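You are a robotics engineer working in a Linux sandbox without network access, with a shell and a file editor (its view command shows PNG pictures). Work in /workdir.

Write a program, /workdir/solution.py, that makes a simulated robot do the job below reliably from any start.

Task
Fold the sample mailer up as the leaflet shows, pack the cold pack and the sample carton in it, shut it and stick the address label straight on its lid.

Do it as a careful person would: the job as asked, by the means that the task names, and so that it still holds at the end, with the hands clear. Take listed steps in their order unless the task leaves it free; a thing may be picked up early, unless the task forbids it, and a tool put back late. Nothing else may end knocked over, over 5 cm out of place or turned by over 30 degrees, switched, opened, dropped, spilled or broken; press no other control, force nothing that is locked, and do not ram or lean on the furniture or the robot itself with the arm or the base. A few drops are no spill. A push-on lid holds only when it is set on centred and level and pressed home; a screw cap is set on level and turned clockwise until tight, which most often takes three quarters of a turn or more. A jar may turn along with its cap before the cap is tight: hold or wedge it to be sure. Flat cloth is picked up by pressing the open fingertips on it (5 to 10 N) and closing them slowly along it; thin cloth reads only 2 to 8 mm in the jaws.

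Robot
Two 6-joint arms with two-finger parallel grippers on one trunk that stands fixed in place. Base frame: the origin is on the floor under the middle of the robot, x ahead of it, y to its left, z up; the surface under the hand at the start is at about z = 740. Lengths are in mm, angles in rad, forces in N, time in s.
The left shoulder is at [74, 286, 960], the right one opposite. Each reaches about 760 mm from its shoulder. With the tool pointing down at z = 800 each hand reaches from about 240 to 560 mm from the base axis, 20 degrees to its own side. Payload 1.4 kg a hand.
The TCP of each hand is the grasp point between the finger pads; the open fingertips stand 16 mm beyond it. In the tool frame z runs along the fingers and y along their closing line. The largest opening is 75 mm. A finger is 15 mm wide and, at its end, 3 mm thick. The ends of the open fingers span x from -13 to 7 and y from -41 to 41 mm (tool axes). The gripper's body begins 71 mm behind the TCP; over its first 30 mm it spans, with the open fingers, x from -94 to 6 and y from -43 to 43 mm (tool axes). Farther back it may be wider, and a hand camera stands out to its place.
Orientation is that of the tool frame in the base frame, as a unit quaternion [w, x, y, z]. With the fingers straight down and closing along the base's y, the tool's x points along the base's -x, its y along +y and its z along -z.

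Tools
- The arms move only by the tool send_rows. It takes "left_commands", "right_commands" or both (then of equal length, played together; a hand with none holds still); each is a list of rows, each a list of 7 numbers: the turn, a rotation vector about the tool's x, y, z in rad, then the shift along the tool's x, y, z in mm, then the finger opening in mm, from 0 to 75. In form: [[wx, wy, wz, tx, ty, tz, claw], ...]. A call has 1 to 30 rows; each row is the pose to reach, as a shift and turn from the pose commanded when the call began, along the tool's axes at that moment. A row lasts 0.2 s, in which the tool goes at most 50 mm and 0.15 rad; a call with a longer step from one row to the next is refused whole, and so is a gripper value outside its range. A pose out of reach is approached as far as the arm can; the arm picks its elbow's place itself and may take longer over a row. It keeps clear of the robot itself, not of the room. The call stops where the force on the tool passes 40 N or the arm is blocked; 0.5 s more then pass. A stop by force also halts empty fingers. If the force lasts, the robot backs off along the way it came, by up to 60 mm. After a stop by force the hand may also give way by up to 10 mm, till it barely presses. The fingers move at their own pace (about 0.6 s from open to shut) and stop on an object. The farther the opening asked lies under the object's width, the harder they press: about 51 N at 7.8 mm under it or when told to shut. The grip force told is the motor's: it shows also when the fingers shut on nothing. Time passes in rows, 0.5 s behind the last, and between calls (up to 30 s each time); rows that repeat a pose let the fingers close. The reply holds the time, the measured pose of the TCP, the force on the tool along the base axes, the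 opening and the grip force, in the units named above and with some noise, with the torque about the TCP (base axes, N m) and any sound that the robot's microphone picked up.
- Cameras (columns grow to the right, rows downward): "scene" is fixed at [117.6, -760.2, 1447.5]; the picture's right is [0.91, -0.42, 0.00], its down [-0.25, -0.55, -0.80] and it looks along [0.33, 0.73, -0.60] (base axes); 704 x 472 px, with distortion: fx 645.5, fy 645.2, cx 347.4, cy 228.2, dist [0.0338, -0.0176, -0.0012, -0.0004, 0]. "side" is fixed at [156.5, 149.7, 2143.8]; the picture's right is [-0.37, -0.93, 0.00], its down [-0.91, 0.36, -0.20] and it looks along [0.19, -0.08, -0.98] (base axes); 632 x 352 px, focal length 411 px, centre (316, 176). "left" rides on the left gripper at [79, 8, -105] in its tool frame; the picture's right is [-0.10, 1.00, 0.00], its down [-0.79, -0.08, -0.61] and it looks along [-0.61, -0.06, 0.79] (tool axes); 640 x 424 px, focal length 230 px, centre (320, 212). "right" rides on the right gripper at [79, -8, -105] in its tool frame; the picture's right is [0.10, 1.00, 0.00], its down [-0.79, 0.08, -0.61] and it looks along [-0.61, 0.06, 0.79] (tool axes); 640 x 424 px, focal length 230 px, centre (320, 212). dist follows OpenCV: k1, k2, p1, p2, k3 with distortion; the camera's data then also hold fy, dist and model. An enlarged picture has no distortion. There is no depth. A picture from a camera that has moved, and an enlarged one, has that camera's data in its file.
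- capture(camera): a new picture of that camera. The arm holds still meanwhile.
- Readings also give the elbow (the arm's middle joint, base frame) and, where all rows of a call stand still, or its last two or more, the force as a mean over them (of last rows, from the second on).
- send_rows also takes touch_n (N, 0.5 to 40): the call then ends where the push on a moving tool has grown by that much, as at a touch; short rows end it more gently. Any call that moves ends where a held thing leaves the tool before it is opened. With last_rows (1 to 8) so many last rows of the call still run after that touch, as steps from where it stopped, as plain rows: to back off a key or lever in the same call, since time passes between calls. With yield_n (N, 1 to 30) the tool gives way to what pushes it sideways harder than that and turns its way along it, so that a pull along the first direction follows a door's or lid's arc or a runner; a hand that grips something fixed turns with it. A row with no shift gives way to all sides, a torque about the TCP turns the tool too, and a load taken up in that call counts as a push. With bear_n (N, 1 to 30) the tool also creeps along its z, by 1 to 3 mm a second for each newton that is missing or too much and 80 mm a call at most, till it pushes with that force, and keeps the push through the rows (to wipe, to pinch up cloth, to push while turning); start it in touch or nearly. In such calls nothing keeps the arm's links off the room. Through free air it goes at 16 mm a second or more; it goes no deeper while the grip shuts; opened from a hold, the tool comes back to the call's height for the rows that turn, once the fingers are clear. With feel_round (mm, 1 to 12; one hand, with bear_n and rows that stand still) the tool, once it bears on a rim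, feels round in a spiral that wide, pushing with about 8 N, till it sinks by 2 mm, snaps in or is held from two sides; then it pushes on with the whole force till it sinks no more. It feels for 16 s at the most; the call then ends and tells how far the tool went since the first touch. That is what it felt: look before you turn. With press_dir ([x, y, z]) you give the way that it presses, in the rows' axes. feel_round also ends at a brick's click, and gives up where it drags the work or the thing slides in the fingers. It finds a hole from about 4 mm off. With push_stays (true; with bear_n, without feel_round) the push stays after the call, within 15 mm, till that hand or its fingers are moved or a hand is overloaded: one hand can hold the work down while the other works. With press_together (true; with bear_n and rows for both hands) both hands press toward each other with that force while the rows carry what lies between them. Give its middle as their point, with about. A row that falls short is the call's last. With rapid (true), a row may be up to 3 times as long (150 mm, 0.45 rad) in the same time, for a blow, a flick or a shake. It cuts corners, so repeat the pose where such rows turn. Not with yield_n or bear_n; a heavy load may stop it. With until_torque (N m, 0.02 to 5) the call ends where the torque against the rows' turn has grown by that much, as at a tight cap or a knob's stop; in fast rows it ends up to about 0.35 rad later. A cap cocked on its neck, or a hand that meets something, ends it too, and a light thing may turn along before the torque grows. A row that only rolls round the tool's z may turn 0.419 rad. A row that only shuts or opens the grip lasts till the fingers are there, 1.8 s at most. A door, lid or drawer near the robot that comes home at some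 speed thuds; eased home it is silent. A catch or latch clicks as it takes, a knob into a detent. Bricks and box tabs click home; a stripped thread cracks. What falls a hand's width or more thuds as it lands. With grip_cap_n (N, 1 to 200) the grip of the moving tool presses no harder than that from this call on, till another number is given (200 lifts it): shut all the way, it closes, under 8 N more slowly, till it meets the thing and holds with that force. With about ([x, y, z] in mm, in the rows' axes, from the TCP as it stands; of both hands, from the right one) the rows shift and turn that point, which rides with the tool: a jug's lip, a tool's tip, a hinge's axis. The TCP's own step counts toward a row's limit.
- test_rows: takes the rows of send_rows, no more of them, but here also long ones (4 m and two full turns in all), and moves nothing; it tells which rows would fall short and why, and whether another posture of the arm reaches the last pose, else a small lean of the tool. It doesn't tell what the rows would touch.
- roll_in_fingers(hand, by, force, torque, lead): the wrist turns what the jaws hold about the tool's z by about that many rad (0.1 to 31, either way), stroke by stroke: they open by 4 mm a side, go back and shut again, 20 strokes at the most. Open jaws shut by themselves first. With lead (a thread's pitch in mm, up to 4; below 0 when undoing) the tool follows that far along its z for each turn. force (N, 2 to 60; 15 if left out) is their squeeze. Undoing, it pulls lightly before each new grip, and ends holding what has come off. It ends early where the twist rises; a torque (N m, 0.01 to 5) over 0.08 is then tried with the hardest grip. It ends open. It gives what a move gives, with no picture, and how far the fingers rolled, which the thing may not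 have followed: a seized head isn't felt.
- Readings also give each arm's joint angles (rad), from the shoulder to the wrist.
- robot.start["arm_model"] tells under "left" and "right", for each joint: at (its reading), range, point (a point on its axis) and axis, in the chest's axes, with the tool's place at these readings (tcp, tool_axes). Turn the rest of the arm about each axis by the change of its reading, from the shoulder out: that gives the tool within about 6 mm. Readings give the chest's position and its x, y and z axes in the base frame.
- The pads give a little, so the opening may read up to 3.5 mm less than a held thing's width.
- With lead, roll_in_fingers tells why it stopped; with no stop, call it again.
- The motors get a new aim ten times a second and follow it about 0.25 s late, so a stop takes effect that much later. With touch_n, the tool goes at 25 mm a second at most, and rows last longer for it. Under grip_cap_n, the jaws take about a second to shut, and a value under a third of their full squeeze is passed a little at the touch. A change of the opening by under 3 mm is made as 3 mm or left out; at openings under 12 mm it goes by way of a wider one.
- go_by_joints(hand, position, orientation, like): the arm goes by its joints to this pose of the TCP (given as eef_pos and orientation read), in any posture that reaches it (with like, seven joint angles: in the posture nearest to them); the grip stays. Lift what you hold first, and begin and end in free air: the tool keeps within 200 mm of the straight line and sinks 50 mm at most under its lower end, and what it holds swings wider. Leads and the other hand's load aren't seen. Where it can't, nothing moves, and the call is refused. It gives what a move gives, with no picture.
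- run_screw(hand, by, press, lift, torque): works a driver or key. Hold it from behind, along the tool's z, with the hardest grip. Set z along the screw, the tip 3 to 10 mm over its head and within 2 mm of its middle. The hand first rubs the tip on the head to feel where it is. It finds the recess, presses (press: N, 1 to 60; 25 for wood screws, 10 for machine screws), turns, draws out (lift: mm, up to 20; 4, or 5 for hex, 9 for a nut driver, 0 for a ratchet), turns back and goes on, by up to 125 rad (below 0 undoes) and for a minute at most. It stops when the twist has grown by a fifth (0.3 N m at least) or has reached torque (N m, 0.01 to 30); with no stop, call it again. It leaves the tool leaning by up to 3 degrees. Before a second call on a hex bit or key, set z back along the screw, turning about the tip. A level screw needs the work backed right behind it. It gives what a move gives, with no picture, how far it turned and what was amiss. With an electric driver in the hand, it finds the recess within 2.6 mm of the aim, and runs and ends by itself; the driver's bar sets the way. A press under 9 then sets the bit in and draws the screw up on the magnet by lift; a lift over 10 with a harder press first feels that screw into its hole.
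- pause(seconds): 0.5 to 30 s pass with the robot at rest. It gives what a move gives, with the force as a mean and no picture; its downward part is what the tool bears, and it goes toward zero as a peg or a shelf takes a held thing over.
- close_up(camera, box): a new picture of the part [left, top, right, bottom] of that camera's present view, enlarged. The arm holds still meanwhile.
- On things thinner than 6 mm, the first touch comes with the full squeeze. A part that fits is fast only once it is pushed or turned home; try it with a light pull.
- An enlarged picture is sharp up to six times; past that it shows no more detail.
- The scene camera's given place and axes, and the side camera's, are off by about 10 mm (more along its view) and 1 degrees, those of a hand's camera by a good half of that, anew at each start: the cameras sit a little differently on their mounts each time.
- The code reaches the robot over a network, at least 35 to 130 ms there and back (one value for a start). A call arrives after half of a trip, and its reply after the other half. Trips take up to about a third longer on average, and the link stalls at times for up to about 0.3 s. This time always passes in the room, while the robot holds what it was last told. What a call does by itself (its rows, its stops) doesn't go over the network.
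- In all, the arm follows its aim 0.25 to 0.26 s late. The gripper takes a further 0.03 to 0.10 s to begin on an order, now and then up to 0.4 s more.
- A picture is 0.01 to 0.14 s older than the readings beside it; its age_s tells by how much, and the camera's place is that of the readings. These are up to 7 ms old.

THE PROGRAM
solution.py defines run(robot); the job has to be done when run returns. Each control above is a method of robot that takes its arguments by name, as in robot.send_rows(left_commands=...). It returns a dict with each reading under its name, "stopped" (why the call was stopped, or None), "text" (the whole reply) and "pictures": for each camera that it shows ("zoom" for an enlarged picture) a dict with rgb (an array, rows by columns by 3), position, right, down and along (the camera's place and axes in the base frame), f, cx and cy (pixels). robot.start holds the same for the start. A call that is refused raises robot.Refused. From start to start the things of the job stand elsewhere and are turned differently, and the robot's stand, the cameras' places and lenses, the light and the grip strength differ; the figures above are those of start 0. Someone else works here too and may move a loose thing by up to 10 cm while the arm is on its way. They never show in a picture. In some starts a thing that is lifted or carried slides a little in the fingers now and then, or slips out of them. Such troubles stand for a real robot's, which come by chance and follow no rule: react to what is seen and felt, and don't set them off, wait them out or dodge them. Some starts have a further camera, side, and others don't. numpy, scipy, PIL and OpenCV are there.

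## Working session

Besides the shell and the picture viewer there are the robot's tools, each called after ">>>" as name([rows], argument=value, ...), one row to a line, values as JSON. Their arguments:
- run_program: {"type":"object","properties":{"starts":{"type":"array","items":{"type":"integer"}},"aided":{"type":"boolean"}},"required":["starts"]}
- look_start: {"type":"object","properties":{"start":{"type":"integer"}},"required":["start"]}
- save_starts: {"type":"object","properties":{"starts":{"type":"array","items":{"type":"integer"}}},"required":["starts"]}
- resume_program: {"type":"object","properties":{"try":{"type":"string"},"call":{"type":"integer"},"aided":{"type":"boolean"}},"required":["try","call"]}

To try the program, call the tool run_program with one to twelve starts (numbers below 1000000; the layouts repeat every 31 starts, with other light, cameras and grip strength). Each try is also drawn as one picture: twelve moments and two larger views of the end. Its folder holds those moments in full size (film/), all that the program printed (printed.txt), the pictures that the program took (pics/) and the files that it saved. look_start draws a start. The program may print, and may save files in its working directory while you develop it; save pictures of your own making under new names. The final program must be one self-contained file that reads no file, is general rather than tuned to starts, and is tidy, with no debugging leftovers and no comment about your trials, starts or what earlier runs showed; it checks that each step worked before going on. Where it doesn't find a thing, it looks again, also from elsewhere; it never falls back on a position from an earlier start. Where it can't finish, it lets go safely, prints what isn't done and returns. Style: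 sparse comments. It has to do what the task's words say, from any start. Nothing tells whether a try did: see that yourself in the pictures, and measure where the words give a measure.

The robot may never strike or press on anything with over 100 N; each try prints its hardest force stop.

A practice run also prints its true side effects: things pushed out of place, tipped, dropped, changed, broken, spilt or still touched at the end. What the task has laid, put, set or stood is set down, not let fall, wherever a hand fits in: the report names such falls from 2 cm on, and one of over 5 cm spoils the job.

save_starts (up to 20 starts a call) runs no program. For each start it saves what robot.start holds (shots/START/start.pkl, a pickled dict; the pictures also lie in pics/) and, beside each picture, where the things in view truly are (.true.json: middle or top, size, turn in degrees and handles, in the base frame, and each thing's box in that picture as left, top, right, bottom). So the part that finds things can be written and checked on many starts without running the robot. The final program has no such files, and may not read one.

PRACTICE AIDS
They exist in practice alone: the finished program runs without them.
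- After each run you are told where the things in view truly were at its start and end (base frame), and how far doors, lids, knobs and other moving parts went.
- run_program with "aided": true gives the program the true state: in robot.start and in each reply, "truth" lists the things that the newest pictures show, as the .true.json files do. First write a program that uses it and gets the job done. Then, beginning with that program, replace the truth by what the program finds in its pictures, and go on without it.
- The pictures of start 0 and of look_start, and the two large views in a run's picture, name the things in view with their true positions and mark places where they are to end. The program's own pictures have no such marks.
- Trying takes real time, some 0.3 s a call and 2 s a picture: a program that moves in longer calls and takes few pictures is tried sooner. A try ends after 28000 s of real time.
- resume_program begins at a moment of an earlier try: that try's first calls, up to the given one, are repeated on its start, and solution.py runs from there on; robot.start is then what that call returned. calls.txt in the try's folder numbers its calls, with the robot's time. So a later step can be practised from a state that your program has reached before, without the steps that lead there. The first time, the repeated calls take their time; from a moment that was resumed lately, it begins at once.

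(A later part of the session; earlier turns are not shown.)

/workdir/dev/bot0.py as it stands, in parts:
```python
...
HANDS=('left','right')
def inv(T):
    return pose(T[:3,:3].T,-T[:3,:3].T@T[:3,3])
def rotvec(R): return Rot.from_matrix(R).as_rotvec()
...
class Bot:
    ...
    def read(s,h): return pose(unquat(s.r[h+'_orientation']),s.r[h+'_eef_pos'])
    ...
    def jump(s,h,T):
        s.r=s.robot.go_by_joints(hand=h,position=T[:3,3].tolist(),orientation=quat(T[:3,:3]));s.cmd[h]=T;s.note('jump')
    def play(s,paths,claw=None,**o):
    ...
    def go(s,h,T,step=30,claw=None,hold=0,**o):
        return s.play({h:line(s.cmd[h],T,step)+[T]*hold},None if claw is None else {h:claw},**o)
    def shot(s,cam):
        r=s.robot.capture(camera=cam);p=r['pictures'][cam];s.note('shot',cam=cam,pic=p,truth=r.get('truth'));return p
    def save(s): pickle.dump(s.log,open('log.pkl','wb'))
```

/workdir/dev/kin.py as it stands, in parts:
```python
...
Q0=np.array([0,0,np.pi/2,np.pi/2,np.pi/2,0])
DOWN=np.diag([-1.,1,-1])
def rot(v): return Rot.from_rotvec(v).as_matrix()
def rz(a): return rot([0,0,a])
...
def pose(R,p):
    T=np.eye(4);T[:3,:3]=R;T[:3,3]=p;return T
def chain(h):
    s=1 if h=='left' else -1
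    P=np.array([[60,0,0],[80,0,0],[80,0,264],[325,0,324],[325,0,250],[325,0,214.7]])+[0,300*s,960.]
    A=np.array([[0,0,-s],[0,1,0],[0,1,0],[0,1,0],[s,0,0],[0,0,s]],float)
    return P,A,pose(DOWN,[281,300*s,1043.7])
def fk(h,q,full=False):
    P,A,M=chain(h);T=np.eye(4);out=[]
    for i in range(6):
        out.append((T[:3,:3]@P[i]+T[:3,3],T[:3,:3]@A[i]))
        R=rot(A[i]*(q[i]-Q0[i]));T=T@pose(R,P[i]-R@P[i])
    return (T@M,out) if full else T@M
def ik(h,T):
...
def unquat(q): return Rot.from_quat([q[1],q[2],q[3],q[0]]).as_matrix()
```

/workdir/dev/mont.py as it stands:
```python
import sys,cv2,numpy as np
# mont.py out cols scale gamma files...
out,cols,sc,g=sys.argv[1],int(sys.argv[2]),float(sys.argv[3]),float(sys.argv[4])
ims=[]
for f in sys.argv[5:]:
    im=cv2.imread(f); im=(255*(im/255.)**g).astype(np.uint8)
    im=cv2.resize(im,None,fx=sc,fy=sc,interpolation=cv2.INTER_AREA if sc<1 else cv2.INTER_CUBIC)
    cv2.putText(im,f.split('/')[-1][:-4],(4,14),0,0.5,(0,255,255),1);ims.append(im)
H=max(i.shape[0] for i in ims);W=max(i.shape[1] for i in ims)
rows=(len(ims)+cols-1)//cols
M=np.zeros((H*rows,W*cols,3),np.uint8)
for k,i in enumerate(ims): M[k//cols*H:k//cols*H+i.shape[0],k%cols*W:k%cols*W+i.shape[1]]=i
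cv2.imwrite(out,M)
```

>>> run_program(starts=[16], aided=true)

```text
start 16: the program ran to its end; ended at 178 s after 106 calls; force stops 0; side effects: none; picture: runs/008_start16/film.png
truly, at the start (base frame, mm): sample mailer middle [441.0, 112.0, 741.0], turned -89.0 degrees; cold pack middle [543.0, 429.0, 749.0], turned 109.0 degrees; sample mailer inside top [445.0, 112.0, 743.0], turned -89.0 degrees; sample carton middle [361.0, 412.0, 749.0], turned 177.0 degrees; address label middle [485.0, -301.0, 816.0], turned -54.0 degrees; sample mailer right front ear middle [355.0, -1.0, 741.0], turned to -0.0 degrees (shut 90.0, open 0.0); sample mailer left front ear middle [349.0, 221.0, 741.0], turned to -0.0 degrees (shut 90.0, open 0.0); sample mailer left inner wall middle [437.0, 301.0, 741.0], turned to 0.0 degrees (shut 90.0, open 0.0); sample mailer left wall top middle [437.0, 267.0, 741.0], turned to 0.0 degrees (shut 90.0, open 0.0); sample mailer left outer wall middle [438.0, 232.0, 741.0], turned to -0.0 degrees (shut 90.0, open 0.0); sample mailer front wall middle [351.0, 110.0, 741.0], turned to 0.0 degrees (shut 90.0, open 0.0); sample mailer right wall top middle [445.0, -43.0, 741.0], turned to 0.0 degrees (shut 90.0, open 0.0); sample mailer right outer wall middle [444.0, -8.0, 741.0], turned to -0.0 degrees (shut 90.0, open 0.0); sample mailer right inner wall middle [446.0, -77.0, 741.0], turned to 0.0 degrees (shut 90.0, open 0.0); sample mailer left back ear middle [528.0, 225.0, 741.0], turned to 0.0 degrees (shut 90.0, open 0.0); sample mailer right back ear middle [533.0, 3.0, 741.0], turned to 0.0 degrees (shut 90.0, open 0.0)
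truly, at the end (base frame, mm): sample mailer middle [441.0, 112.0, 741.0], turned -89.0 degrees; cold pack middle [543.0, 429.0, 749.0], turned 109.0 degrees; sample mailer inside top [445.0, 112.0, 743.0], turned -89.0 degrees; sample carton middle [361.0, 412.0, 749.0], turned 177.0 degrees; address label middle [485.0, -301.0, 816.0], turned -54.0 degrees; sample mailer left inner wall middle [437.0, 301.0, 741.0], turned to 0.0 degrees (shut 90.0, open 0.0); sample mailer left wall top middle [437.0, 267.0, 741.0], turned to 0.0 degrees (shut 90.0, open 0.0); sample mailer left front ear middle [349.0, 221.0, 741.0], turned to -0.0 degrees (shut 90.0, open 0.0); sample mailer left outer wall middle [438.0, 232.0, 741.0], turned to -0.0 degrees (shut 90.0, open 0.0); label feeder middle [534.0, -265.0, 777.0], turned -54.0 degrees; sample mailer left back ear middle [528.0, 225.0, 741.0], turned to 0.0 degrees (shut 90.0, open 0.0)
truly, parts that move: sample mailer right front ear turns from 90 (shut) to 0 (open) degrees: -0 at the start, -0 to -0 on the way, -0 at the end; sample mailer left front ear turns from 90 (shut) to 0 (open) degrees: -0 at the start, -0 to -0 on the way, -0 at the end; sample mailer left inner wall turns from 90 (shut) to 0 (open) degrees: 0 at the start, 0 to 0 on the way, 0 at the end; sample mailer left wall top turns from 90 (shut) to 0 (open) degrees: 0 at the start, 0 to 0 on the way, 0 at the end; sample mailer left outer wall turns from 90 (shut) to 0 (open) degrees: -0 at the start, -0 to -0 on the way, -0 at the end; sample mailer front wall turns from 90 (shut) to 0 (open) degrees: 0 at the start, 0 to 0 on the way, 0 at the end; sample mailer right wall top turns from 90 (shut) to 0 (open) degrees: 0 at the start, 0 to 0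 on the way, 0 at the end; sample mailer right outer wall turns from 90 (shut) to 0 (open) degrees: -0 at the start, -0 to -0 on the way, -0 at the end
left [2.  1.3 5.5] [1.2 0.6 0.5] [-0.7, 2.2, -0.4]
left [ 1.2 -4.3  6.1] [ 0.7  0.2 -0.6] [1.0, -1.5, -0.5]
left [2.8 1.5 8.3] [-1.6  0.6 -0.7] [-2.6, 0.8, 0.2]
left [1.6 0.4 5.7] [1.3 0.5 0.2] [-2.7, 2.7, -0.3]
left [-0.8  5.8  7.8] [-0.8  0.2 -1.2] [-2.2, 1.9, 0.1]
right [-7.  -1.1  6.1] [ 0.1  0.9 -1.3] [-2.8, -2.0, 0.2]
right [-3.1 -1.4 -8.5] [-0.2  1.9  0.5] [2.1, 2.7, -0.8]
right [ 4.4 -3.7  6.4] [ 0.5 -1.1 -0.4] [-3.0, -3.7, -0.2]
right [1.4 0.5 6.1] [-1.4 -0.2 -0.1] [-0.9, -2.8, -0.5]
right [-2.9 -1.2 -9.7] [ 0.7  1.5 -0.3] [2.0, 2.4, -0.3]
```

```bash
cd /workdir/dev; cat > vis0.py <<'E'
import cv2
HALF=[(0,-110.4),(4.2,-111.2),(7.8,-113.5),(10.2,-117.1),(11,-121.3),(86.3,-121.3),(86.3,-119.4),(115.1,-117.4),(140.4,-103.5),(140.4,-65.8),(136.3,-62),(141,-60.3),(152.8,-60.3),(152.8,-56),(220.1,-52.8),(220.1,-43),(223.2,-39.5),(223.2,-21.8),(220.1,-18.5),(220.1,18.5),(223.2,21.8),(223.2,39.5),(220.1,43),(220.1,52.8),(152.8,56),(152.8,60.3),(141,60.3),(136.3,62),(140.4,65.8),(140.4,103.5),(115.1,117.4),(86.3,119.4),(86.3,121.8),(78,123),(86,125.3),(94,128.7),(104,135.7),(114.2,146.2),(123.8,159.3),(131.8,172.4),(131.8,210.2),(78.4,229.6),(78.3,235.6),(73,236.3),(73.1,269),(71.5,278.3),(66.8,285.5),(59.3,290.8),(51,292.6)]
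OUTLINE=np.array(HALF+[(-x,y) for x,y in HALF[:0:-1]])
def box(x0,x1,y0,y1): return np.array([(x0,y0),(x0,y1),(x1,y1),(x1,y0)],float)
SLOTS=[box(a,a+4.8,b,b+24.7) for a in(79.7,-84.5) for b in(18.5,-43.2)]
def edge_points(polys,step=4,minlen=5):
    P,D=[],[]
    for poly in polys:
        for a,b in zip(poly,np.roll(poly,-1,0)):
            L=np.linalg.norm(b-a)
            if L<minlen: continue
            n=max(1,int((L-3)/step))
            for s in (np.arange(n)+.5)/n: P.append(a+(b-a)*(1.5+s*(L-3))/L);D.append((b-a)/L)
    return np.array(P),np.array(D)
def campose(p): 
    U,_,V=np.linalg.svd(np.stack([p['right'],p['down'],p['along']],1));return pose(U@V,p['position'])
def pix(p,X):
    z=np.maximum(X[...,2],1e-3);x=X[...,0]/z;y=X[...,1]/z
    if p.get('dist') is not None:
        k1,k2,p1,p2,k3=p['dist'];r=np.minimum(x*x+y*y,1.5);g=1+k1*r+k2*r*r+k3*r**3
        x,y=x*g+2*p1*x*y+p2*(r+2*x*x),y*g+p1*(r+2*y*y)+2*p2*x*y
    return np.stack([x*p['f']+p['cx']-.5,y*p.get('fy',p['f'])+p['cy']-.5],-1)
def tf(T,X): return X@T[:3,:3].T+T[:3,3]
def sample(im,uv):
    s=uv.shape[:-1];m=uv.reshape(s[0],-1,2).astype(np.float32)
    return cv2.remap(im,m[...,0],m[...,1],cv2.INTER_LINEAR,borderMode=cv2.BORDER_REPLICATE).reshape(s+im.shape[2:])
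def twist(v): return pose(rot(v[:3]),v[3:])
def fit_flat(p,CM,ranges=(30,20,12,8,5,3,3,3)):
    P,D=edge_points([OUTLINE]+SLOTS);N=np.stack([D[:,1],-D[:,0]],1)
    P=np.c_[P,0*P[:,0]];N=np.c_[N,0*P[:,0]];D=np.c_[D,0*P[:,0]]
    rgb=p['rgb'].astype(np.float32);H,W=rgb.shape[:2]
    red=cv2.GaussianBlur(rgb[...,0],(0,0),.7);ch=cv2.GaussianBlur(rgb[...,0]-rgb[...,2],(0,0),1)
    for R in ranges:
        X=tf(CM,P);u=pix(p,X);t=pix(p,tf(CM,P+D))-u;n=np.stack([t[:,1],-t[:,0]],1);n/=np.linalg.norm(n,axis=1)[:,None]+1e-9
        n*=np.sign(np.sum(n*(pix(p,tf(CM,P+N))-u),1))[:,None]
        ok=(X[:,2]>20)&(u[:,0]>4)&(u[:,0]<W-5)&(u[:,1]>4)&(u[:,1]<H-5)
        s=np.arange(-R-3,R+3.01,.5);uv=u[:,None]+n[:,None]*s[:,None]
        a=sample(red,uv);c=sample(ch,uv)
        g=(a[:,4:-8]-a[:,8:-4]);g=g*(c[:,:-12]>.2*a[:,:-12])*(a[:,:-12]>50)
        k=np.argmax(g*(1-.3*abs(s[6:-6])/R),1);i=np.arange(len(k));gk=g[i,k]
        ok&=(gk>20)&(k>0)&(k<g.shape[1]-1);k=np.clip(k,1,g.shape[1]-2)
        den=g[i,k-1]-2*gk+g[i,k+1];d=s[6:-6][k]+.25*np.clip((g[i,k-1]-g[i,k+1])/np.minimum(den,-1e-3),-2,2)
        tgt=u+n*d[:,None]
        for it in range(5):
            f=lambda v:np.sum((pix(p,tf(CM@twist(v),P[ok]))-tgt[ok])*n[ok],1)
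            r=f(np.zeros(6));J=np.stack([(f(e*1e-4)-r)/1e-4 for e in np.eye(6)],1)
            w=1/(1+(r/(R/6))**2)**2
            A=J.T@(J*w[:,None]);v=-np.linalg.solve(A+np.diag([100]*3+[1e-3]*3)*R,J.T@(w*r));CM=CM@twist(v)
    return CM,r,A,(u,tgt,ok)
E
cat kin.py bot0.py vis0.py > lib0.py; python3 - <<'E'
from lib0 import *
np.set_printoptions(precision=2,suppress=True,linewidth=200)
L=pickle.load(open('../runs/008_start16/log.pkl','rb'))
M=pose(rz(np.radians(-89)),[441,112,742.7]);out=[];prev=None
for e in L:
    if e['kind']!='shot': continue
    p=e['pic'];C=campose(p);CM,r,A,_=fit_flat(p,inv(C)@M);Ct=M@inv(CM);h=e['cam']
    o=f"{h[:5]:5} n={len(r)} in={np.mean(abs(r)<1):.2f} med={np.median(abs(r)):.2f} "
    if h in HANDS:
        q=np.delete(e['r'][h+'_joint angles'],2);T=pose(unquat(e['r'][h+'_orientation']),e['r'][h+'_eef_pos']);Tt=Ct@inv(C)@T
        E=inv(T)@Tt;o+=f"dp{Tt[:3,3]-T[:3,3]} dr{np.degrees(rotvec(E[:3,:3]))} trk{np.round(1000*(q-ik(h,e['cmd'][h])))}"
        out.append(dict(h=h,q=q,T=T,C=C,Ct=Ct,A=A,CM=CM,good=np.mean(abs(r)<1),qc=ik(h,e['cmd'][h])))
    print(o)
pickle.dump(out,open('cal16.pkl','wb'))
E
```

```text
scene n=382 in=1.00 med=0.09 
side  n=382 in=1.00 med=0.14 
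left  n=320 in=0.91 med=0.21 dp[ 1.69 -7.25 -3.82] dr[ 0.57 -0.64  2.08] trk[ -9. -19.  12. -12. -11. -17.]
left  n=238 in=0.97 med=0.21 dp[ 0.49 -9.69 -1.73] dr[ 0.36 -0.92  2.02] trk[  3.  -9. -14.  16. -13.  14.]
left  n=183 in=0.96 med=0.18 dp[-2.28  3.94 -1.69] dr[-0.8   0.66  2.3 ] trk[ -1. -27.  14. -14.  14.  15.]
left  n=237 in=0.91 med=0.20 dp[ 1.38 -7.61 -4.55] dr[ 0.8  -0.61  1.76] trk[ -8. -24.  15. -12. -11. -18.]
left  n=296 in=0.90 med=0.21 dp[-3.06 -3.19 -2.72] dr[ 0.37 -0.64  1.67] trk[ -7. -24.  15.  15.  13.  15.]
left  n=294 in=0.91 med=0.23 dp[-5.34 -4.03 -1.72] dr[ 0.1  -0.21  2.43] trk[  4.  20. -14.  15.  15. -19.]
left  n=272 in=0.94 med=0.21 dp[-4.09  5.63 -3.35] dr[-0.2  -0.23  1.85] trk[ -9.  32. -13.  16. -23.  18.]
left  n=227 in=0.92 med=0.23 dp[ 0.04 -8.34 -1.82] dr[ 0.25 -0.66  2.4 ] trk[  5.  33. -17.  14.  11. -20.]
left  n=204 in=0.94 med=0.22 dp[-3.28  4.96 -2.05] dr[-0.17  0.35  2.04] trk[ -7.  20. -12.  17. -13.  18.]
left  n=302 in=0.97 med=0.18 dp[-0.33 -5.28  0.85] dr[ 0.35 -0.01  2.29] trk[ -9.  22.  -7.  15. -14. -16.]
left  n=305 in=0.87 med=0.23 dp[-4.87 -3.24 -2.53] dr[ 0.29 -0.87  2.01] trk[  4. -20.  18. -14. -15.  18.]
left  n=182 in=0.96 med=0.14 dp[-2.13 -2.08 -0.26] dr[-0.41 -0.33  2.75] trk[  6. -25.  -7. -17.  24.  11.]
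left  n=282 in=0.90 med=0.26 dp[-1.08 -4.96 -3.89] dr[ 0.95 -0.42  2.01] trk[ -5. -23.  22. -18. -19. -13.]
left  n=242 in=0.98 med=0.19 dp[-5.07  1.5  -3.84] dr[-0.07 -0.06  2.1 ] trk[  3.   5. -13.  20.  10.  13.]
left  n=264 in=0.98 med=0.24 dp[-1.43 -5.09 -2.16] dr[ 0.04 -0.34  2.14] trk[ -6.  31.  15.  -8.  10. -16.]
left  n=283 in=0.88 med=0.17 dp[-0.83 -7.84 -1.74] dr[ 0.21 -0.8   2.3 ] trk[  4. -16.   9.  -9.  17.  17.]
left  n=249 in=0.99 med=0.21 dp[-4.69 -1.29 -1.46] dr[-0.37 -0.46  2.34] trk[  9. -21.  12.  -9.  15.  17.]
left  n=313 in=0.96 med=0.25 dp[-2.38 -5.89 -0.04] dr[0.43 0.08 2.56] trk[  9.  14.  -8.  17. -13. -15.]
left  n=270 in=0.95 med=0.22 dp[-3.2  -0.59 -2.  ] dr[-0.18 -1.02  1.98] trk[ -8. -25.  23. -15. -18.  14.]
left  n=284 in=0.92 med=0.20 dp[-5.29  0.78 -4.9 ] dr[ 0.58 -0.72  1.97] trk[ -4.  30. -16.  16. -23. -14.]
left  n=309 in=0.95 med=0.19 dp[-5.15 -3.01 -1.86] dr[ 0.05 -0.24  2.47] trk[  8.  34. -16.  13.  15. -18.]
left  n=281 in=0.99 med=0.18 dp[-2.95  3.37 -5.08] dr[-0.19 -0.18  2.33] trk[  8.  14. -11.  18.  15.  21.]
left  n=244 in=0.81 med=0.23 dp[-1.94 -6.14  0.78] dr[-0.21 -0.47  2.89] trk[  8. -26.  22. -14.  18. -14.]
left  n=261 in=0.87 med=0.25 dp[ 0.34 -5.79  1.69] dr[ 0.1  -0.36  2.44] trk[ -7.  24.  -9.  11. -16. -16.]
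right n=204 in=0.92 med=0.18 dp[-1.33 -5.7  -4.79] dr[ 2.54  0.86 -1.49] trk[  5. -18.  12.  20.  -9. -17.]
right n=273 in=0.99 med=0.18 dp[ 3.97 -9.82 -4.93] dr[ 1.53  1.98 -1.16] trk[ -3.  28.  -8.  13. -14.  13.]
right n=237 in=0.99 med=0.14 dp[ 5.48 -9.55 -6.26] dr[ 1.91  1.13 -0.56] trk[ -7. -28.  22.  -8.  14. -12.]
right n=331 in=0.99 med=0.22 dp[ 6.59 -9.74 -3.43] dr[ 2.16  0.93 -1.6 ] trk[ -6. -38.  43. -31. -14. -15.]
right n=250 in=1.00 med=0.18 dp[ 4.64 -8.62 -2.04] dr[ 1.09  1.91 -1.49] trk[  8.  34. -10.   6.  11.   8.]
right n=248 in=0.92 med=0.18 dp[ 4.18 -5.76 -5.42] dr[-0.51  1.75 -2.03] trk[  8.  36. -12.  14. -15.  16.]
right n=279 in=0.99 med=0.14 dp[  0.29  -4.97 -10.37] dr[ 1.8   1.71 -0.13] trk[  9.  32. -16.  18.  16. -16.]
right n=220 in=0.91 med=0.18 dp[ 3.93 -7.06 -6.19] dr[-1.07  1.32 -0.68] trk[ -9.  32.  -7.  11. -13.  13.]
right n=209 in=1.00 med=0.14 dp[ 4.55 -8.35 -9.65] dr[-1.5   1.8  -0.64] trk[-7. 35. -9. 19. 10. 13.]
right n=265 in=0.99 med=0.22 dp[10.14 -9.5  -2.9 ] dr[ 0.72  1.77 -1.67] trk[ -3. -26.  24. -12. -13. -15.]
right n=252 in=0.92 med=0.18 dp[ 3.91 -6.76 -5.58] dr[ 1.27  1.44 -0.86] trk[  3. -22.  15. -13.  13. -10.]
right n=265 in=1.00 med=0.18 dp[  6.96 -10.29  -2.62] dr[ 1.35  1.93 -1.83] trk[ -5.  31. -19.  17. -18. -14.]
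right n=304 in=0.99 med=0.21 dp[ 6.02 -8.51 -8.43] dr[ 2.29 -1.49 -1.45] trk[ -6. -34.  37.   4.   9. -16.]
right n=299 in=0.94 med=0.14 dp[-0.19 -1.45 -7.8 ] dr[1.47 1.29 0.13] trk[  0. -29.  30. -19.  18.  15.]
right n=228 in=0.98 med=0.13 dp[ 2.51 -7.24 -7.97] dr[-1.55  1.3  -0.43] trk[ -8.  30.  -4.   7. -14.  15.]
right n=314 in=0.93 med=0.18 dp[ 1.29 -5.84 -8.5 ] dr[ 1.15  2.15 -1.09] trk[  9.  26. -11.  11. -10. -13.]
right n=340 in=0.94 med=0.18 dp[ 1.35 -5.58 -9.06] dr[ 1.87  1.64 -0.9 ] trk[  7. -17.  24. -17.  12. -17.]
right n=258 in=1.00 med=0.16 dp[ 6.7  -8.11 -5.42] dr[-1.01  1.75 -1.36] trk[ -7. -22. -19.  16. -14.  12.]
right n=236 in=0.93 med=0.33 dp[ -0.78  -6.16 -10.47] dr[ 2.76  1.03 -0.56] trk[  8.  34. -11.  13.  18. -14.]
right n=296 in=0.97 med=0.19 dp[  4.2   -5.47 -12.42] dr[ 2.7  -0.98 -1.06] trk[ -6.  28. -11.  19. -16. -16.]
right n=265 in=0.98 med=0.20 dp[ 8.31 -9.29 -6.1 ] dr[-0.05  2.38 -1.37] trk[ -6.  30. -13.  18. -19.  14.]
right n=254 in=0.98 med=0.19 dp[ 3.98 -6.78 -5.5 ] dr[ 0.24  2.1  -0.91] trk[  1. -25.  19. -13.  10.  10.]
right n=259 in=0.99 med=0.16 dp[ 3.44 -6.73 -3.89] dr[ 1.48  1.52 -1.48] trk[  6.  31. -12. -16. -15. -19.]
right n=267 in=0.93 med=0.18 dp[ 2.77 -8.12 -7.1 ] dr[ 2.72 -0.51 -1.46] trk[ -9. -24.  10.   6. -19. -15.]
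```

```bash
cd /workdir/dev; cat > calfit.py <<'E'
from lib0 import *
from scipy.optimize import least_squares
np.set_printoptions(precision=2,suppress=True,linewidth=200)
MASS=[(1,1.47,[80,0,132]),(2,.98,[200,0,318]),(3,.47,[355,0,272]),(4,.40,[325,0,245]),(5,.65,[325,0,170])]
def gravity(h,q):
    P,A,M=chain(h);T=np.eye(4);Ts=[];ax=[]
    for i in range(6):
        ax.append((tf(T,P[i]),T[:3,:3]@A[i]));R=rot(A[i]*(q[i]-Q0[i]));T=T@pose(R,P[i]-R@P[i]);Ts.append(T)
    tau=np.zeros(6)
    for k,m,c in MASS:
        X=tf(Ts[k],np.array(c)+[0,P[0,1],960])
        for j in range(k+1): tau[j]+=np.cross(X-ax[j][0],[0,0,-9.81e-3*m])@ax[j][1]
    return tau
if __name__=='__main__':
  D=pickle.load(open('cal16.pkl','rb'))
  M=pose(rz(np.radians(-89)),[441,112,742.7])
  for h in HANDS:
    d=[e for e in D if e['h']==h];TC=inv(d[0]['T'])@d[0]['C']
    for e in d: e['g']=gravity(h,e['q']);e['L']=np.linalg.cholesky(np.linalg.inv(np.linalg.inv(e['A'])*.2+np.diag([.001**2]*3+[.2**2]*3))).T
    def dq(x,e): return x[:6]+x[6:12]*np.tanh(e['g']/.03)+x[12:18]*e['g']+x[18:24]*np.clip((e['qc']-e['q'])/.008,-1,1)
    def res(x):
        o=[]
        for e in d:
            E=inv(e['CM'])@inv(fk(h,e['q']+dq(x,e))@TC@twist(x[24:30]))@M@twist([0,0,x[30],x[31],x[32],0]);o.append(e['L']@np.r_[rotvec(E[:3,:3]),E[:3,3]])
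        return np.r_[np.ravel(o),x[:24]/.03,x[24:27]/.02,x[27:30]/6,x[30]/.005,x[31:]/.3]
    s=least_squares(res,np.zeros(33),loss='soft_l1',x_scale='jac');x=s.x
    print(h,'rms',np.sqrt(np.mean(s.fun**2)));print(np.degrees(x[:24]).reshape(4,6));print(np.degrees(x[24:27]),x[27:30],np.degrees(x[30]),x[31:])
    for e in d:
        Tt=M@twist([0,0,x[30],x[31],x[32],0])@inv(e['CM'])@inv(TC@twist(x[24:30]));Tm=fk(h,e['q']+dq(x,e))
        print(e['g'][1:],np.degrees(ik(h,Tt)-e['q']),Tt[:3,3]-Tm[:3,3],np.sign(e['qc']-e['q']).astype(int))
E
python3 calfit.py
```

```text
left rms 2.5101616412395003
[[ 0.1  -0.2  -0.05 -0.65  0.1  -1.19]
 [-0.   -0.2  -0.05  0.17  0.03 -0.  ]
 [-0.    0.04  0.06  0.05  0.22  0.  ]
 [-0.22 -0.07  0.   -0.1  -0.1  -0.08]]
[-0.18 -0.63  0.51] [-4.48 -3.96 -1.66] 0.24135986260747608 [0.04 0.02]
[10.66  5.07  0.08 -0.01  0.  ] [ 0.18  0.08  0.38 -0.91  0.5  -0.96] [-0.27 -0.78 -2.3 ] [ 1  1 -1  1  1  1]
[ 9.94  4.35 -0.27 -0.02 -0.  ] [ 0.6   0.09 -0.2  -0.51  0.19 -0.6 ] [-0.02 -2.3   0.02] [-1  1  1 -1  1 -1]
[11.37  4.92 -0.05  0.08 -0.  ] [ 0.49 -0.87  1.64 -1.75  0.77 -0.82] [-2.67 -0.72  0.3 ] [ 1  1 -1  1 -1 -1]
[11.18  4.51 -0.36 -0.14 -0.  ] [ 0.08 -0.01  0.02 -0.83  0.06 -0.88] [-0.13 -1.08  0.17] [ 1  1 -1  1  1  1]
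[11.6   4.76 -0.19 -0.14 -0.  ] [-0.24 -0.04  0.05 -0.64 -0.09 -1.19] [0.38 0.3  0.43] [ 1  1 -1 -1 -1 -1]
[10.26  5.12  0.18 -0.04 -0.  ] [ 0.16  0.08 -0.09 -0.07  0.02 -1.31] [ 0.02 -0.11  1.03] [-1 -1  1 -1 -1  1]
[ 8.94  4.38  0.2  -0.22  0.  ] [-0.03  0.01  0.61 -0.99  0.23 -1.08] [-0.28  0.49 -1.18] [ 1 -1  1 -1  1 -1]
[ 9.22  4.4  -0.06 -0.06 -0.  ] [ 0.46 -0.01 -0.16 -0.25  0.18 -1.08] [-0.3  -1.33  1.46] [-1 -1  1 -1 -1  1]
[11.4   4.99  0.09 -0.13  0.  ] [ 0.22 -0.02  0.73 -0.79  0.5  -0.84] [-1.08 -0.35 -0.55] [ 1 -1  1 -1  1 -1]
[ 6.1   4.08  0.89  0.01 -0.  ] [-0.17 -0.13  0.13 -0.28 -0.17 -1.43] [-0.35  0.01  0.08] [ 1 -1  1 -1  1  1]
[10.13  4.78  0.17 -0.1   0.  ] [ 0.12 -0.24  0.51 -0.89 -0.39 -1.09] [-0.6  -0.24 -0.62] [-1  1 -1  1  1 -1]
[10.04  4.15 -0.35  0.28  0.  ] [ 0.11  0.24 -0.14 -0.76  0.19 -1.35] [ 0.6   0.65 -0.79] [-1  1  1  1 -1 -1]
[10.2   4.68 -0.21 -0.17  0.  ] [-0.29 -0.06  0.01 -0.75 -0.36 -1.62] [0.26 0.9  0.49] [ 1  1 -1  1  1  1]
[9.5  5.   0.76 0.04 0.  ] [ 0.41 -0.18  0.53 -0.63  0.38 -0.85] [-1.1  -1.27  0.06] [-1 -1  1 -1 -1 -1]
[ 9.29  4.98  0.29 -0.02 -0.  ] [-0.09  0.19 -0.14 -0.22  0.26 -1.2 ] [0.39 0.16 0.11] [ 1 -1 -1  1 -1  1]
[9.59 5.21 0.35 0.01 0.  ] [ 0.48 -0.24  0.45 -0.74  0.59 -0.94] [-0.92 -0.66 -0.45] [-1  1 -1  1 -1 -1]
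[11.04  4.86  0.06  0.12  0.  ] [ 0.18 -0.22  0.54 -1.01  0.26 -1.07] [ 0.43  0.82 -0.43] [-1  1 -1  1 -1 -1]
[4.73 5.05 0.72 0.12 0.  ] [-0.04  0.08 -0.23  0.   -0.27 -1.56] [1.08 0.92 0.72] [-1 -1  1 -1  1  1]
[10.69  4.61 -0.16  0.04  0.  ] [-0.15 -0.24  0.63 -1.42 -0.24 -1.09] [-0.36 -0.55 -0.91] [ 1  1 -1  1  1 -1]
[ 9.    4.84  0.27 -0.24  0.  ] [-0.32 -0.45  0.87 -1.16 -0.46 -1.54] [ 0.2   1.26 -0.54] [ 1 -1  1 -1  1  1]
[ 7.69  4.88  0.29 -0.08  0.  ] [ 0.26  0.15 -0.27  0.09  0.09 -1.17] [ 0.32 -0.3   0.73] [-1 -1  1 -1 -1  1]
[4.13 5.28 0.8  0.03 0.  ] [ 0.46  0.02  0.57 -1.05  0.31 -1.07] [-0.   -0.62 -1.82] [-1 -1  1 -1 -1 -1]
[11.19  4.74  0.01  0.16  0.  ] [ 0.32 -0.14 -0.06 -0.35  0.36 -1.38] [0.18 0.3  1.57] [-1  1 -1  1 -1  1]
[6.83 4.87 0.95 0.16 0.  ] [ 0.23 -0.11  0.2  -0.41  0.51 -1.21] [-0.14 -0.98 -0.41] [ 1 -1  1 -1  1  1]
right rms 2.7019271087737913
[[-0.17 -0.2  -0.31  1.33  0.91 -0.78]
 [ 0.   -0.2  -0.31  0.12 -0.01  0.  ]
 [-0.    0.03  0.19  0.44  0.33 -0.  ]
 [-0.2  -0.14 -0.09 -0.09 -0.13 -0.06]]
[ 0.23 -0.12 -0.36] [-1.44 -3.63  4.16] -0.10532104265380464 [ 2.54 -5.13]
[11.89  5.25  0.29 -0.04 -0.  ] [ 0.23  0.07 -0.47  2.42  0.93 -0.7 ] [-0.36  2.07  1.86] [-1  1 -1 -1  1  1]
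[10.2   5.06  0.3  -0.12  0.  ] [-0.43  0.09 -0.16  2.08  0.62 -0.76] [ 1.   -0.22  1.3 ] [ 1 -1  1 -1  1 -1]
[12.29  5.17  0.2   0.11  0.  ] [-0.5  -0.32  0.66  1.24  1.14 -1.05] [ 1.37 -0.82 -0.02] [ 1  1 -1  1 -1  1]
[12.6   5.15  0.18 -0.2   0.  ] [-0.36  0.76 -1.41  2.63  0.66 -0.87] [0.41 0.33 0.23] [ 1  1 -1  1  1  1]
[10.84  4.8   0.08 -0.13 -0.  ] [-0.15 -0.18 -0.05  2.05  0.56 -0.82] [-0.05 -0.03  2.53] [-1 -1  1 -1 -1 -1]
[10.86  5.04  0.51 -0.27 -0.  ] [ 0.18  0.12  0.28  1.72  0.78 -0.45] [-0.82  0.77 -0.55] [-1 -1  1 -1  1 -1]
[11.09  5.29  0.53  0.24  0.  ] [-0.13  0.07  0.59  1.46  1.1  -0.91] [ 0.68 -1.04 -1.21] [-1 -1  1 -1 -1  1]
[12.03  4.98  0.02 -0.    0.  ] [-0.36  0.05  0.46  1.33  0.63 -0.76] [-0.45  0.23 -0.69] [ 1 -1  1 -1  1 -1]
[12.3   5.65  0.7   0.02  0.  ] [-0.33 -0.22  0.92  1.51  1.06 -0.74] [-0.46 -0.44  0.25] [ 1 -1  1 -1 -1 -1]
[11.78  5.16  0.23 -0.22  0.  ] [-0.43 -0.36  0.76  1.14  0.7  -0.99] [ 1.3  -0.74 -0.2 ] [ 1  1 -1  1  1  1]
[11.68  4.97 -0.04  0.12  0.  ] [-0.24 -0.23  0.56  0.96  1.06 -0.98] [ 0.92 -0.72 -0.52] [-1  1 -1  1 -1  1]
[10.86  4.89  0.21 -0.25  0.  ] [-0.36  0.14 -0.15  2.08  0.62 -0.78] [0.14 0.06 0.84] [ 1 -1  1 -1  1  1]
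[12.68  5.5   0.53 -0.12 -0.  ] [-0.25  0.6  -1.13  2.88  1.11 -0.78] [0.29 1.5  0.35] [ 1  1 -1 -1 -1  1]
[11.63  5.09  0.16  0.33  0.  ] [-0.11 -0.11  0.59  1.1   1.06 -0.72] [ 0.03  0.62 -1.36] [-1  1 -1  1 -1 -1]
[11.99  5.18  0.35  0.04 -0.  ] [-0.33  0.04  0.57  1.53  0.86 -0.67] [-0.51 -0.33 -0.67] [ 1 -1  1 -1  1 -1]
[ 9.41  5.23  0.63  0.02 -0.  ] [ 0.03  0.1   0.25  1.72  0.81 -0.83] [ 0.43  0.28 -0.33] [-1 -1  1 -1  1  1]
[ 9.65  5.48  0.7   0.07 -0.  ] [-0.01 -0.08  0.43  1.6   0.96 -0.89] [ 0.22  0.47 -0.85] [-1  1 -1  1 -1  1]
[11.46  5.39  0.74 -0.16  0.  ] [-0.27 -0.36  0.62  1.65  0.81 -0.69] [-0.63 -0.11 -0.03] [ 1  1  1 -1  1 -1]
[12.56  5.55  0.64  0.1   0.  ] [ 0.08 -0.08  0.66  1.72  1.09 -0.56] [-0.9   0.17  0.17] [-1 -1  1 -1 -1  1]
[10.54  5.34  0.98 -0.02  0.  ] [-0.12  0.14 -0.03  2.31  1.02 -0.76] [-0.4   1.14  0.35] [ 1 -1  1 -1  1  1]
[10.43  4.95  0.52 -0.15  0.  ] [-0.39  0.15  0.23  1.63  0.85 -0.84] [ 0.87 -0.18 -0.51] [ 1 -1  1 -1  1 -1]
[12.13  5.22  0.21  0.04  0.  ] [-0.07 -0.3   0.7   1.22  1.09 -0.85] [-0.15  0.51 -0.24] [-1  1 -1  1 -1 -1]
[11.36  5.    0.01 -0.05  0.  ] [-0.14  0.51 -0.71  2.04  0.63 -0.96] [0.67 0.1  1.01] [-1 -1  1  1  1  1]
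[12.23  5.38  0.39 -0.12 -0.  ] [-0.05  0.8  -1.4   2.97  1.2  -0.59] [-0.48  1.79  0.06] [ 1  1 -1 -1  1  1]
```

```bash
cd /workdir/dev; cat > fr.py <<'E'
from calfit import *
import sys
L=pickle.load(open(sys.argv[1],'rb'))
st=pickle.load(open('../shots/16/start.pkl','rb'))
for h in HANDS:
    TC=inv(pose(unquat(st[h+'_orientation']),st[h+'_eef_pos']))@campose(st['pictures'][h]);print(TC[:3].round(4).tolist())
    X=[]
    for e in L:
        if e['kind']=='shot' and e['cam']==h:
            r=e['r'];q=np.delete(r[h+'_joint angles'],2);qc=ik(h,e['cmd'][h]);q2=ik(h,campose(e['pic'])@inv(TC))
            T,ax=fk(h,q,True);F=np.array(r[h+'_wrist_force']);Mo=np.array(r[h+'_torque'])
            tau=[a@(Mo+np.cross(T[:3,3]-p,F)/1000) for p,a in ax]
            X.append((qc-q,tau,gravity(h,q),q2-q))
    X=np.array(X)
    print('creep mrad',1000*abs(X[:,3]).mean(0),1000*abs(X[:,3]).max(0))
    for j in range(6):
        k=np.polyfit(X[:,0,j],X[:,1,j],1);print(h,j,'kp',k,'res',np.std(X[:,1,j]-np.polyval(k,X[:,0,j])).round(3))
    for j in (1,2):
        o=np.argsort(X[:,2,j]);print(np.round(X[o,2,j],1));print(np.round(1000*X[o,0,j]))
E
python3 fr.py ../runs/008_start16/log.pkl
```

```text
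[[-0.0977, -0.7866, -0.6096, 79.2748], [0.9952, -0.0779, -0.0589, 7.923], [-0.0011, -0.6125, 0.7905, -105.3256]]
creep mrad [0.58 1.49 2.25 1.53 1.18 0.87] [2.2  3.19 6.24 4.96 3.74 2.69]
left 0 kp [-24.74   0.03] res 0.174
left 1 kp [5.44 0.08] res 0.249
left 2 kp [-42.62   0.05] res 0.273
left 3 kp [28.67  0.17] res 0.273
left 4 kp [ 2.02 -0.  ] res 0.106
left 5 kp [-1.33 -0.01] res 0.077
[ 4.1  4.7  6.1  6.8  7.7  8.9  9.   9.2  9.3  9.5  9.6  9.9 10.  10.1 10.2 10.3 10.7 10.7 11.  11.2 11.2 11.4 11.4 11.6]
[-14. -14. -22. -24. -34. -32. -30. -33. -31.  -5.  16.   9.  25.  20.  23. -20.  19.  25.  21.  24.  26.  27. -20.  24.]
[4.1 4.2 4.3 4.4 4.4 4.5 4.6 4.7 4.7 4.8 4.8 4.8 4.9 4.9 4.9 4.9 5.  5.  5.  5.1 5.1 5.1 5.2 5.3]
[  7.   7.  14.  13.  17. -15. -23. -22. -22. -15. -18.  16. -12.   9.  16. -14. -15.  12.  13.   8. -12.  14.  -9.  11.]
[[0.097, -0.7857, -0.611, 79.177], [0.9953, 0.0764, 0.0597, -7.0052], [-0.0002, -0.6139, 0.7894, -104.5472]]
creep mrad [0.56 3.52 6.88 4.87 1.41 1.12] [ 1.45  7.76 15.7   9.27  3.67  3.58]
right 0 kp [-4.19  0.  ] res 0.374
right 1 kp [14.38  0.19] res 0.309
right 2 kp [-49.24  -0.2 ] res 0.452
right 3 kp [31.29  0.07] res 0.663
right 4 kp [-3.29  0.02] res 0.109
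right 5 kp [-0.65 -0.03] res 0.094
[ 9.4  9.7 10.2 10.4 10.5 10.8 10.9 10.9 11.1 11.4 11.5 11.6 11.7 11.8 11.9 12.  12.  12.1 12.2 12.3 12.3 12.6 12.6 12.7]
[-26.  17. -28. -30. -28. -34. -31. -36. -32. -31.  22.  29.  22.  26.  18. -30. -32.  25.  24.  28. -35. -34.  38.  34.]
[4.8 4.9 4.9 5.  5.  5.  5.  5.1 5.1 5.2 5.2 5.2 5.2 5.2 5.2 5.3 5.3 5.3 5.4 5.4 5.5 5.5 5.5 5.6]
[ 10.  19.  13. -15.   7.  12.  12.   8. -30. -43. -24. -22.   4. -19.  11. -12.  16.  11. -10.  19. -24. -37.  11.   9.]
```

```bash
cd /workdir; cat > dev/e3.py <<'E'
def run(robot):
    np.set_printoptions(precision=1,suppress=True,linewidth=200)
    b=Bot(robot);h='left'
    b.jump('right',pose(rz(-0.7)@DOWN,[260,-520,950]))
    def show(tag):
        print(tag,b.cmd[h][:3,3],b.read(h)[:3,3],b.r[h+'_wrist_force'],b.r[h+'_torque'],np.round(1000*(ik(h,b.cmd[h])-b.q(h))),b.r['t'])
    def extra(): print([l for l in b.r['text'].split('\n') if not l.startswith(('left_','right_','chest','t:'))],b.r['stopped'])
    b.go(h,pose(DOWN,[420,112,810]),claw=0);show('air')
    for i in range(3): b.r=robot.pause(seconds=0.5 if i<2 else 3);show('pause')
    for z in range(790,700,-10):
        b.go(h,pose(DOWN,[420,112,z]),hold=2);show('down')
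        if b.r['stopped']:break
    b.go(h,pose(DOWN,[420,112,730]),hold=2);show('ease')
    for y in (102,92,82,72,62):
        b.go(h,pose(DOWN,[420,y,730]),hold=2);show('side')
    b.shot('scene');print(b.log[-1]['truth'][0])
    b.go(h,pose(DOWN,[420,62,790]),hold=2);show('up')
    b.go(h,pose(DOWN,[420,62,720]),step=5,touch_n=3);show('touch');extra()
    b.r=robot.send_rows(left_commands=[[0,0,0,0,0,-40,0]]*3);show('up40')
    b.jump(h,pose(DOWN,[420,62,780]));show('jump')
    b.play({h:[b.cmd[h]]*15},bear_n=6);show('bear');extra()
    b.r=robot.send_rows(left_commands=[[0,0,0,0,0,-40,0]]*3);show('up40')
    b.jump(h,pose(DOWN,[420,112,790]))
    for c in (0,20,40,60,75):
        b.go(h,b.cmd[h],claw=c,hold=4);b.shot(h);print(b.r['left_finger_gap'])
    b.save()
E
cat dev/kin.py dev/bot0.py dev/e3.py > solution.py
```

```text
(no output)
```

>>> run_program(starts=[16], aided=true)

```text
start 16: the program ran to its end; ended at 49 s after 38 calls; force stops 0; side effects: none; picture: runs/009_start16/film.png
truly, at the start (base frame, mm): sample mailer middle [441.0, 112.0, 741.0], turned -89.0 degrees; cold pack middle [543.0, 429.0, 749.0], turned 109.0 degrees; sample mailer inside top [445.0, 112.0, 743.0], turned -89.0 degrees; sample carton middle [361.0, 412.0, 749.0], turned 177.0 degrees; address label middle [485.0, -301.0, 816.0], turned -54.0 degrees; sample mailer right front ear middle [355.0, -1.0, 741.0], turned to -0.0 degrees (shut 90.0, open 0.0); sample mailer left front ear middle [349.0, 221.0, 741.0], turned to -0.0 degrees (shut 90.0, open 0.0); sample mailer left inner wall middle [437.0, 301.0, 741.0], turned to 0.0 degrees (shut 90.0, open 0.0); sample mailer left wall top middle [437.0, 267.0, 741.0], turned to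 0.0 degrees (shut 90.0, open 0.0); sample mailer left outer wall middle [438.0, 232.0, 741.0], turned to -0.0 degrees (shut 90.0, open 0.0); sample mailer front wall middle [351.0, 110.0, 741.0], turned to 0.0 degrees (shut 90.0, open 0.0); sample mailer right wall top middle [445.0, -43.0, 741.0], turned to 0.0 degrees (shut 90.0, open 0.0); sample mailer right outer wall middle [444.0, -8.0, 741.0], turned to -0.0 degrees (shut 90.0, open 0.0); sample mailer right inner wall middle [446.0, -77.0, 741.0], turned to 0.0 degrees (shut 90.0, open 0.0); sample mailer left back ear middle [528.0, 225.0, 741.0], turned to 0.0 degrees (shut 90.0, open 0.0); sample mailer right back ear middle [533.0, 3.0, 741.0], turned to 0.0 degrees (shut 90.0, open 0.0)
truly, at the end (base frame, mm): sample mailer middle [441.0, 96.0, 742.0], turned -88.0 degrees; cold pack middle [543.0, 429.0, 749.0], turned 109.0 degrees; sample mailer inside top [445.0, 96.0, 743.0], turned -88.0 degrees; sample carton middle [361.0, 412.0, 749.0], turned 177.0 degrees; address label middle [485.0, -301.0, 816.0], turned -54.0 degrees; sample mailer front wall middle [351.0, 92.0, 742.0], turned to 0.1 degrees (shut 90.0, open 0.0); sample mailer left outer wall middle [436.0, 215.0, 742.0], turned to 0.0 degrees (shut 90.0, open 0.0); sample mailer left front ear middle [347.0, 203.0, 742.0], turned to 0.0 degrees (shut 90.0, open 0.0); sample mailer back wall middle [532.0, 99.0, 741.0], turned to -0.0 degrees (shut 90.0, open 0.0); sample mailer left wall top middle [435.0, 250.0, 742.0], turned to 0.0 degrees (shut 90.0, open 0.0); sample mailer left back ear middle [525.0, 210.0, 742.0], turned to 0.0 degrees (shut 90.0, open 0.0); sample mailer right outer wall middle [446.0, -24.0, 742.0],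 turned to 0.0 degrees (shut 90.0, open 0.0); sample mailer right front ear middle [356.0, -19.0, 742.0], turned to 0.0 degrees (shut 90.0, open 0.0); sample mailer left inner wall middle [433.0, 285.0, 742.0], turned to -0.0 degrees (shut 90.0, open 0.0); sample mailer right back ear middle [535.0, -12.0, 742.0], turned to 0.0 degrees (shut 90.0, open 0.0); sample mailer right wall top middle [447.0, -59.0, 742.0], turned to 0.0 degrees (shut 90.0, open 0.0)
truly, parts that move: sample mailer right front ear turns from 90 (shut) to 0 (open) degrees: -0 at the start, -0 to -0 on the way, 0 at the end; sample mailer left front ear turns from 90 (shut) to 0 (open) degrees: -0 at the start, -0 to -0 on the way, 0 at the end; sample mailer left inner wall turns from 90 (shut) to 0 (open) degrees: 0 at the start, 0 to 0 on the way, -0 at the end; sample mailer left wall top turns from 90 (shut) to 0 (open) degrees: 0 at the start, 0 to 0 on the way, 0 at the end; sample mailer left outer wall turns from 90 (shut) to 0 (open) degrees: -0 at the start, -0 to -0 on the way, 0 at the end; sample mailer front wall turns from 90 (shut) to 0 (open) degrees: 0 at the start, 0 to 0.1 on the way, 0.1 at the end; sample mailer right wall top turns from 90 (shut) to 0 (open) degrees: 0 at the start, 0 to 0 on the way, 0 at the end; sample mailer right outer wall turns from 90 (shut) to 0 (open) degrees: -0 at the start, -0 to -0 on the way, 0 at the end
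, 0.02, -0.02] [  3.  57.  22. -60.  -2.  15.] 18.5
down [420. 112. 720.] [425.9 111.3 757.5] [-2.0, 1.5, 13.7] [0.01, 0.03, -0.01] [  3.  78.  23. -84.  -2.  15.] 19.7
down [420. 112. 710.] [426.  111.5 757. ] [-2.6, 2.5, 19.4] [0.08, 0.04, -0.01] [   3.   97.   31. -114.   -2.   15.] 20.9
ease [420. 112. 730.] [426.2 111.5 758. ] [-1.2, 0.7, 11.8] [0.06, 0.05, -0.03] [  3.  52.  31. -68.  -2.  15.] 22.1
side [420. 102. 730.] [425.6 110.5 757.8] [-1.7, 4.1, 10.4] [0.0, 0.01, -0.03] [ 20.  61.  12. -64.  -7.  32.] 23.3
side [420.  92. 730.] [425.5 109.3 758. ] [-1.9, 4.8, 10.2] [0.02, 0.04, -0.01] [ 26.  62.   6. -76. -29.  39.] 24.5
side [420.  82. 730.] [425.4 108.3 757.9] [-2.0, 6.2, 11.8] [0.03, 0.06, -0.08] [ 34.  64.   0. -85. -57.  46.] 25.7
side [420.  72. 730.] [425.7 100.1 757.8] [-2.4, 5.3, 10.6] [0.08, -0.01, -0.04] [ 34.  63.   2. -92. -70.  45.] 26.9
side [420.  62. 730.] [425.8  91.7 758.1] [-1.5, 7.6, 10.5] [0.05, 0.02, -0.06] [ 35.  62.   1. -94. -71.  47.] 28.1
{'name': 'sample mailer', 'centre': [441.0, 97.0, 741.0], 'size': [176.0, 118.0, 3.0], 'yaw': -88.0, 'tilt': 0, 'foot_top_z': [740.0, 743.0]}
up [420.  62. 790.] [414.8  70.6 770.5] [0.1, 0.2, -1.8] [-0.01, -0.05, -0.03] [  3. -39. -14.  14. -14.  17.] 29.6
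STOP stopped in row 11 (left hand): the force on the tool changed by as much as was asked; the commanded pose now lies on the row's line, as far along as the tool got
touch [420.  62. 720.] [426.9  63.6 759.7] [0.0, -0.5, 1.9] [0.02, -0.02, -0.01] [  3.  82.  16. -76. -16.  15.] 32.5
["left joints allow a turn about the tool's z of: [2.618, -1.571]", "stopped in row 11 (left hand): the force on the tool changed by as much as was asked; the commanded pose now lies on the row's line, as far along as the tool got"] stopped in row 11 (left hand): the force on the tool changed by as much as was asked; the commanded pose now lies on the row's line, as far along as the tool got
up40 [420.  62. 720.] [420.7  68.5 783.9] [-1.0, 0.2, -1.0] [0.0, -0.04, 0.04] [   5.  125.   35. -167.  -16.   17.] 33.7
jump [420.  62. 780.] [420.9  66.6 783.1] [1.0, 0.4, 0.3] [0.03, -0.02, -0.04] [  3.   7.   0. -12. -14.  15.] 34.5
bear [420.  62. 780.] [427.   62.7 758.4] [-0.8, 1.4, 7.6] [0.02, 0.02, -0.02] [  3. -35. -19.  78. -14.  14.] 38.1
["left joints allow a turn about the tool's z of: [2.618, -1.571]"] None
up40 [420.  62. 780.] [417.5  68.2 762.4] [0.3, 0.4, -1.5] [0.01, -0.04, -0.04] [  3. -32. -16.  26. -14.  14.] 39.3
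0.0
19.9
40.2
60.1
74.9
```

```bash
cd /workdir; head -14 runs/009_start16/printed.txt; cd runs/009_start16/pics; python3 /workdir/dev/mont.py /workdir/tmp/a.png 2 1 0.5 $(ls *left.png | tail -5 | sed -n '1p;3p;4p;5p')
```

```text
air [420. 112. 810.] [415.5 117.7 815.7] [-1.8, 1.1, 0.1] [0.05, 0.03, -0.01] [  5.  24. -21. -12.  -2.  26.] 4.3
pause [420. 112. 810.] [416.5 116.9 816.3] [-1.7, 0.1, 0.3] [-0.01, 0.01, -0.01] [  5.  24. -18. -12.  -2.  17.] 5.4
pause [420. 112. 810.] [416.6 116.8 816.3] [-2.4, 1.2, 0.3] [0.05, 0.02, -0.03] [  5.  24. -18. -12.  -2.  17.] 6.5
pause [420. 112. 810.] [416.8 116.5 816.3] [-2.8, 1.7, 0.4] [0.0, 0.04, -0.03] [  5.  23. -16. -12.  -2.  17.] 10.1
down [420. 112. 790.] [423.2 113.4 802. ] [-0.1, 0.5, 0.4] [0.0, -0.01, 0.01] [  5.  25.   8. -17.  -2.  15.] 11.3
down [420. 112. 780.] [423.7 113.1 791.4] [-0.1, 0.3, 0.6] [0.0, 0.01, -0.04] [  5.  24.   7. -16.  -2.  15.] 12.5
down [420. 112. 770.] [424.5 112.6 781.9] [-0.2, -0.5, 0.2] [0.03, 0.05, -0.01] [  5.  25.   9. -16.  -2.  15.] 13.7
down [420. 112. 760.] [425.7 112.1 771.1] [0.5, -0.3, 0.7] [0.0, 0.02, -0.04] [  5.  19.  16. -17.  -2.  15.] 14.9
down [420. 112. 750.] [425.3 111.9 761.6] [0.3, -0.1, 0.1] [-0.01, 0.03, -0.02] [  3.  20.  15. -20.  -2.  15.] 16.1
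down [420. 112. 740.] [426.1 111.5 758.3] [-0.5, 1.8, 7.5] [0.03, 0.02, -0.03] [  3.  35.  19. -36.  -2.  15.] 17.3
down [420. 112. 730.] [426.  111.5 757.8] [-0.3, 1.5, 9.4] [0.01, 0.02, -0.02] [  3.  57.  22. -60.  -2.  15.] 18.5
down [420. 112. 720.] [425.9 111.3 757.5] [-2.0, 1.5, 13.7] [0.01, 0.03, -0.01] [  3.  78.  23. -84.  -2.  15.] 19.7
down [420. 112. 710.] [426.  111.5 757. ] [-2.6, 2.5, 19.4] [0.08, 0.04, -0.01] [   3.   97.   31. -114.   -2.   15.] 20.9
ease [420. 112. 730.] [426.2 111.5 758. ] [-1.2, 0.7, 11.8] [0.06, 0.05, -0.03] [  3.  52.  31. -68.  -2.  15.] 22.1
```

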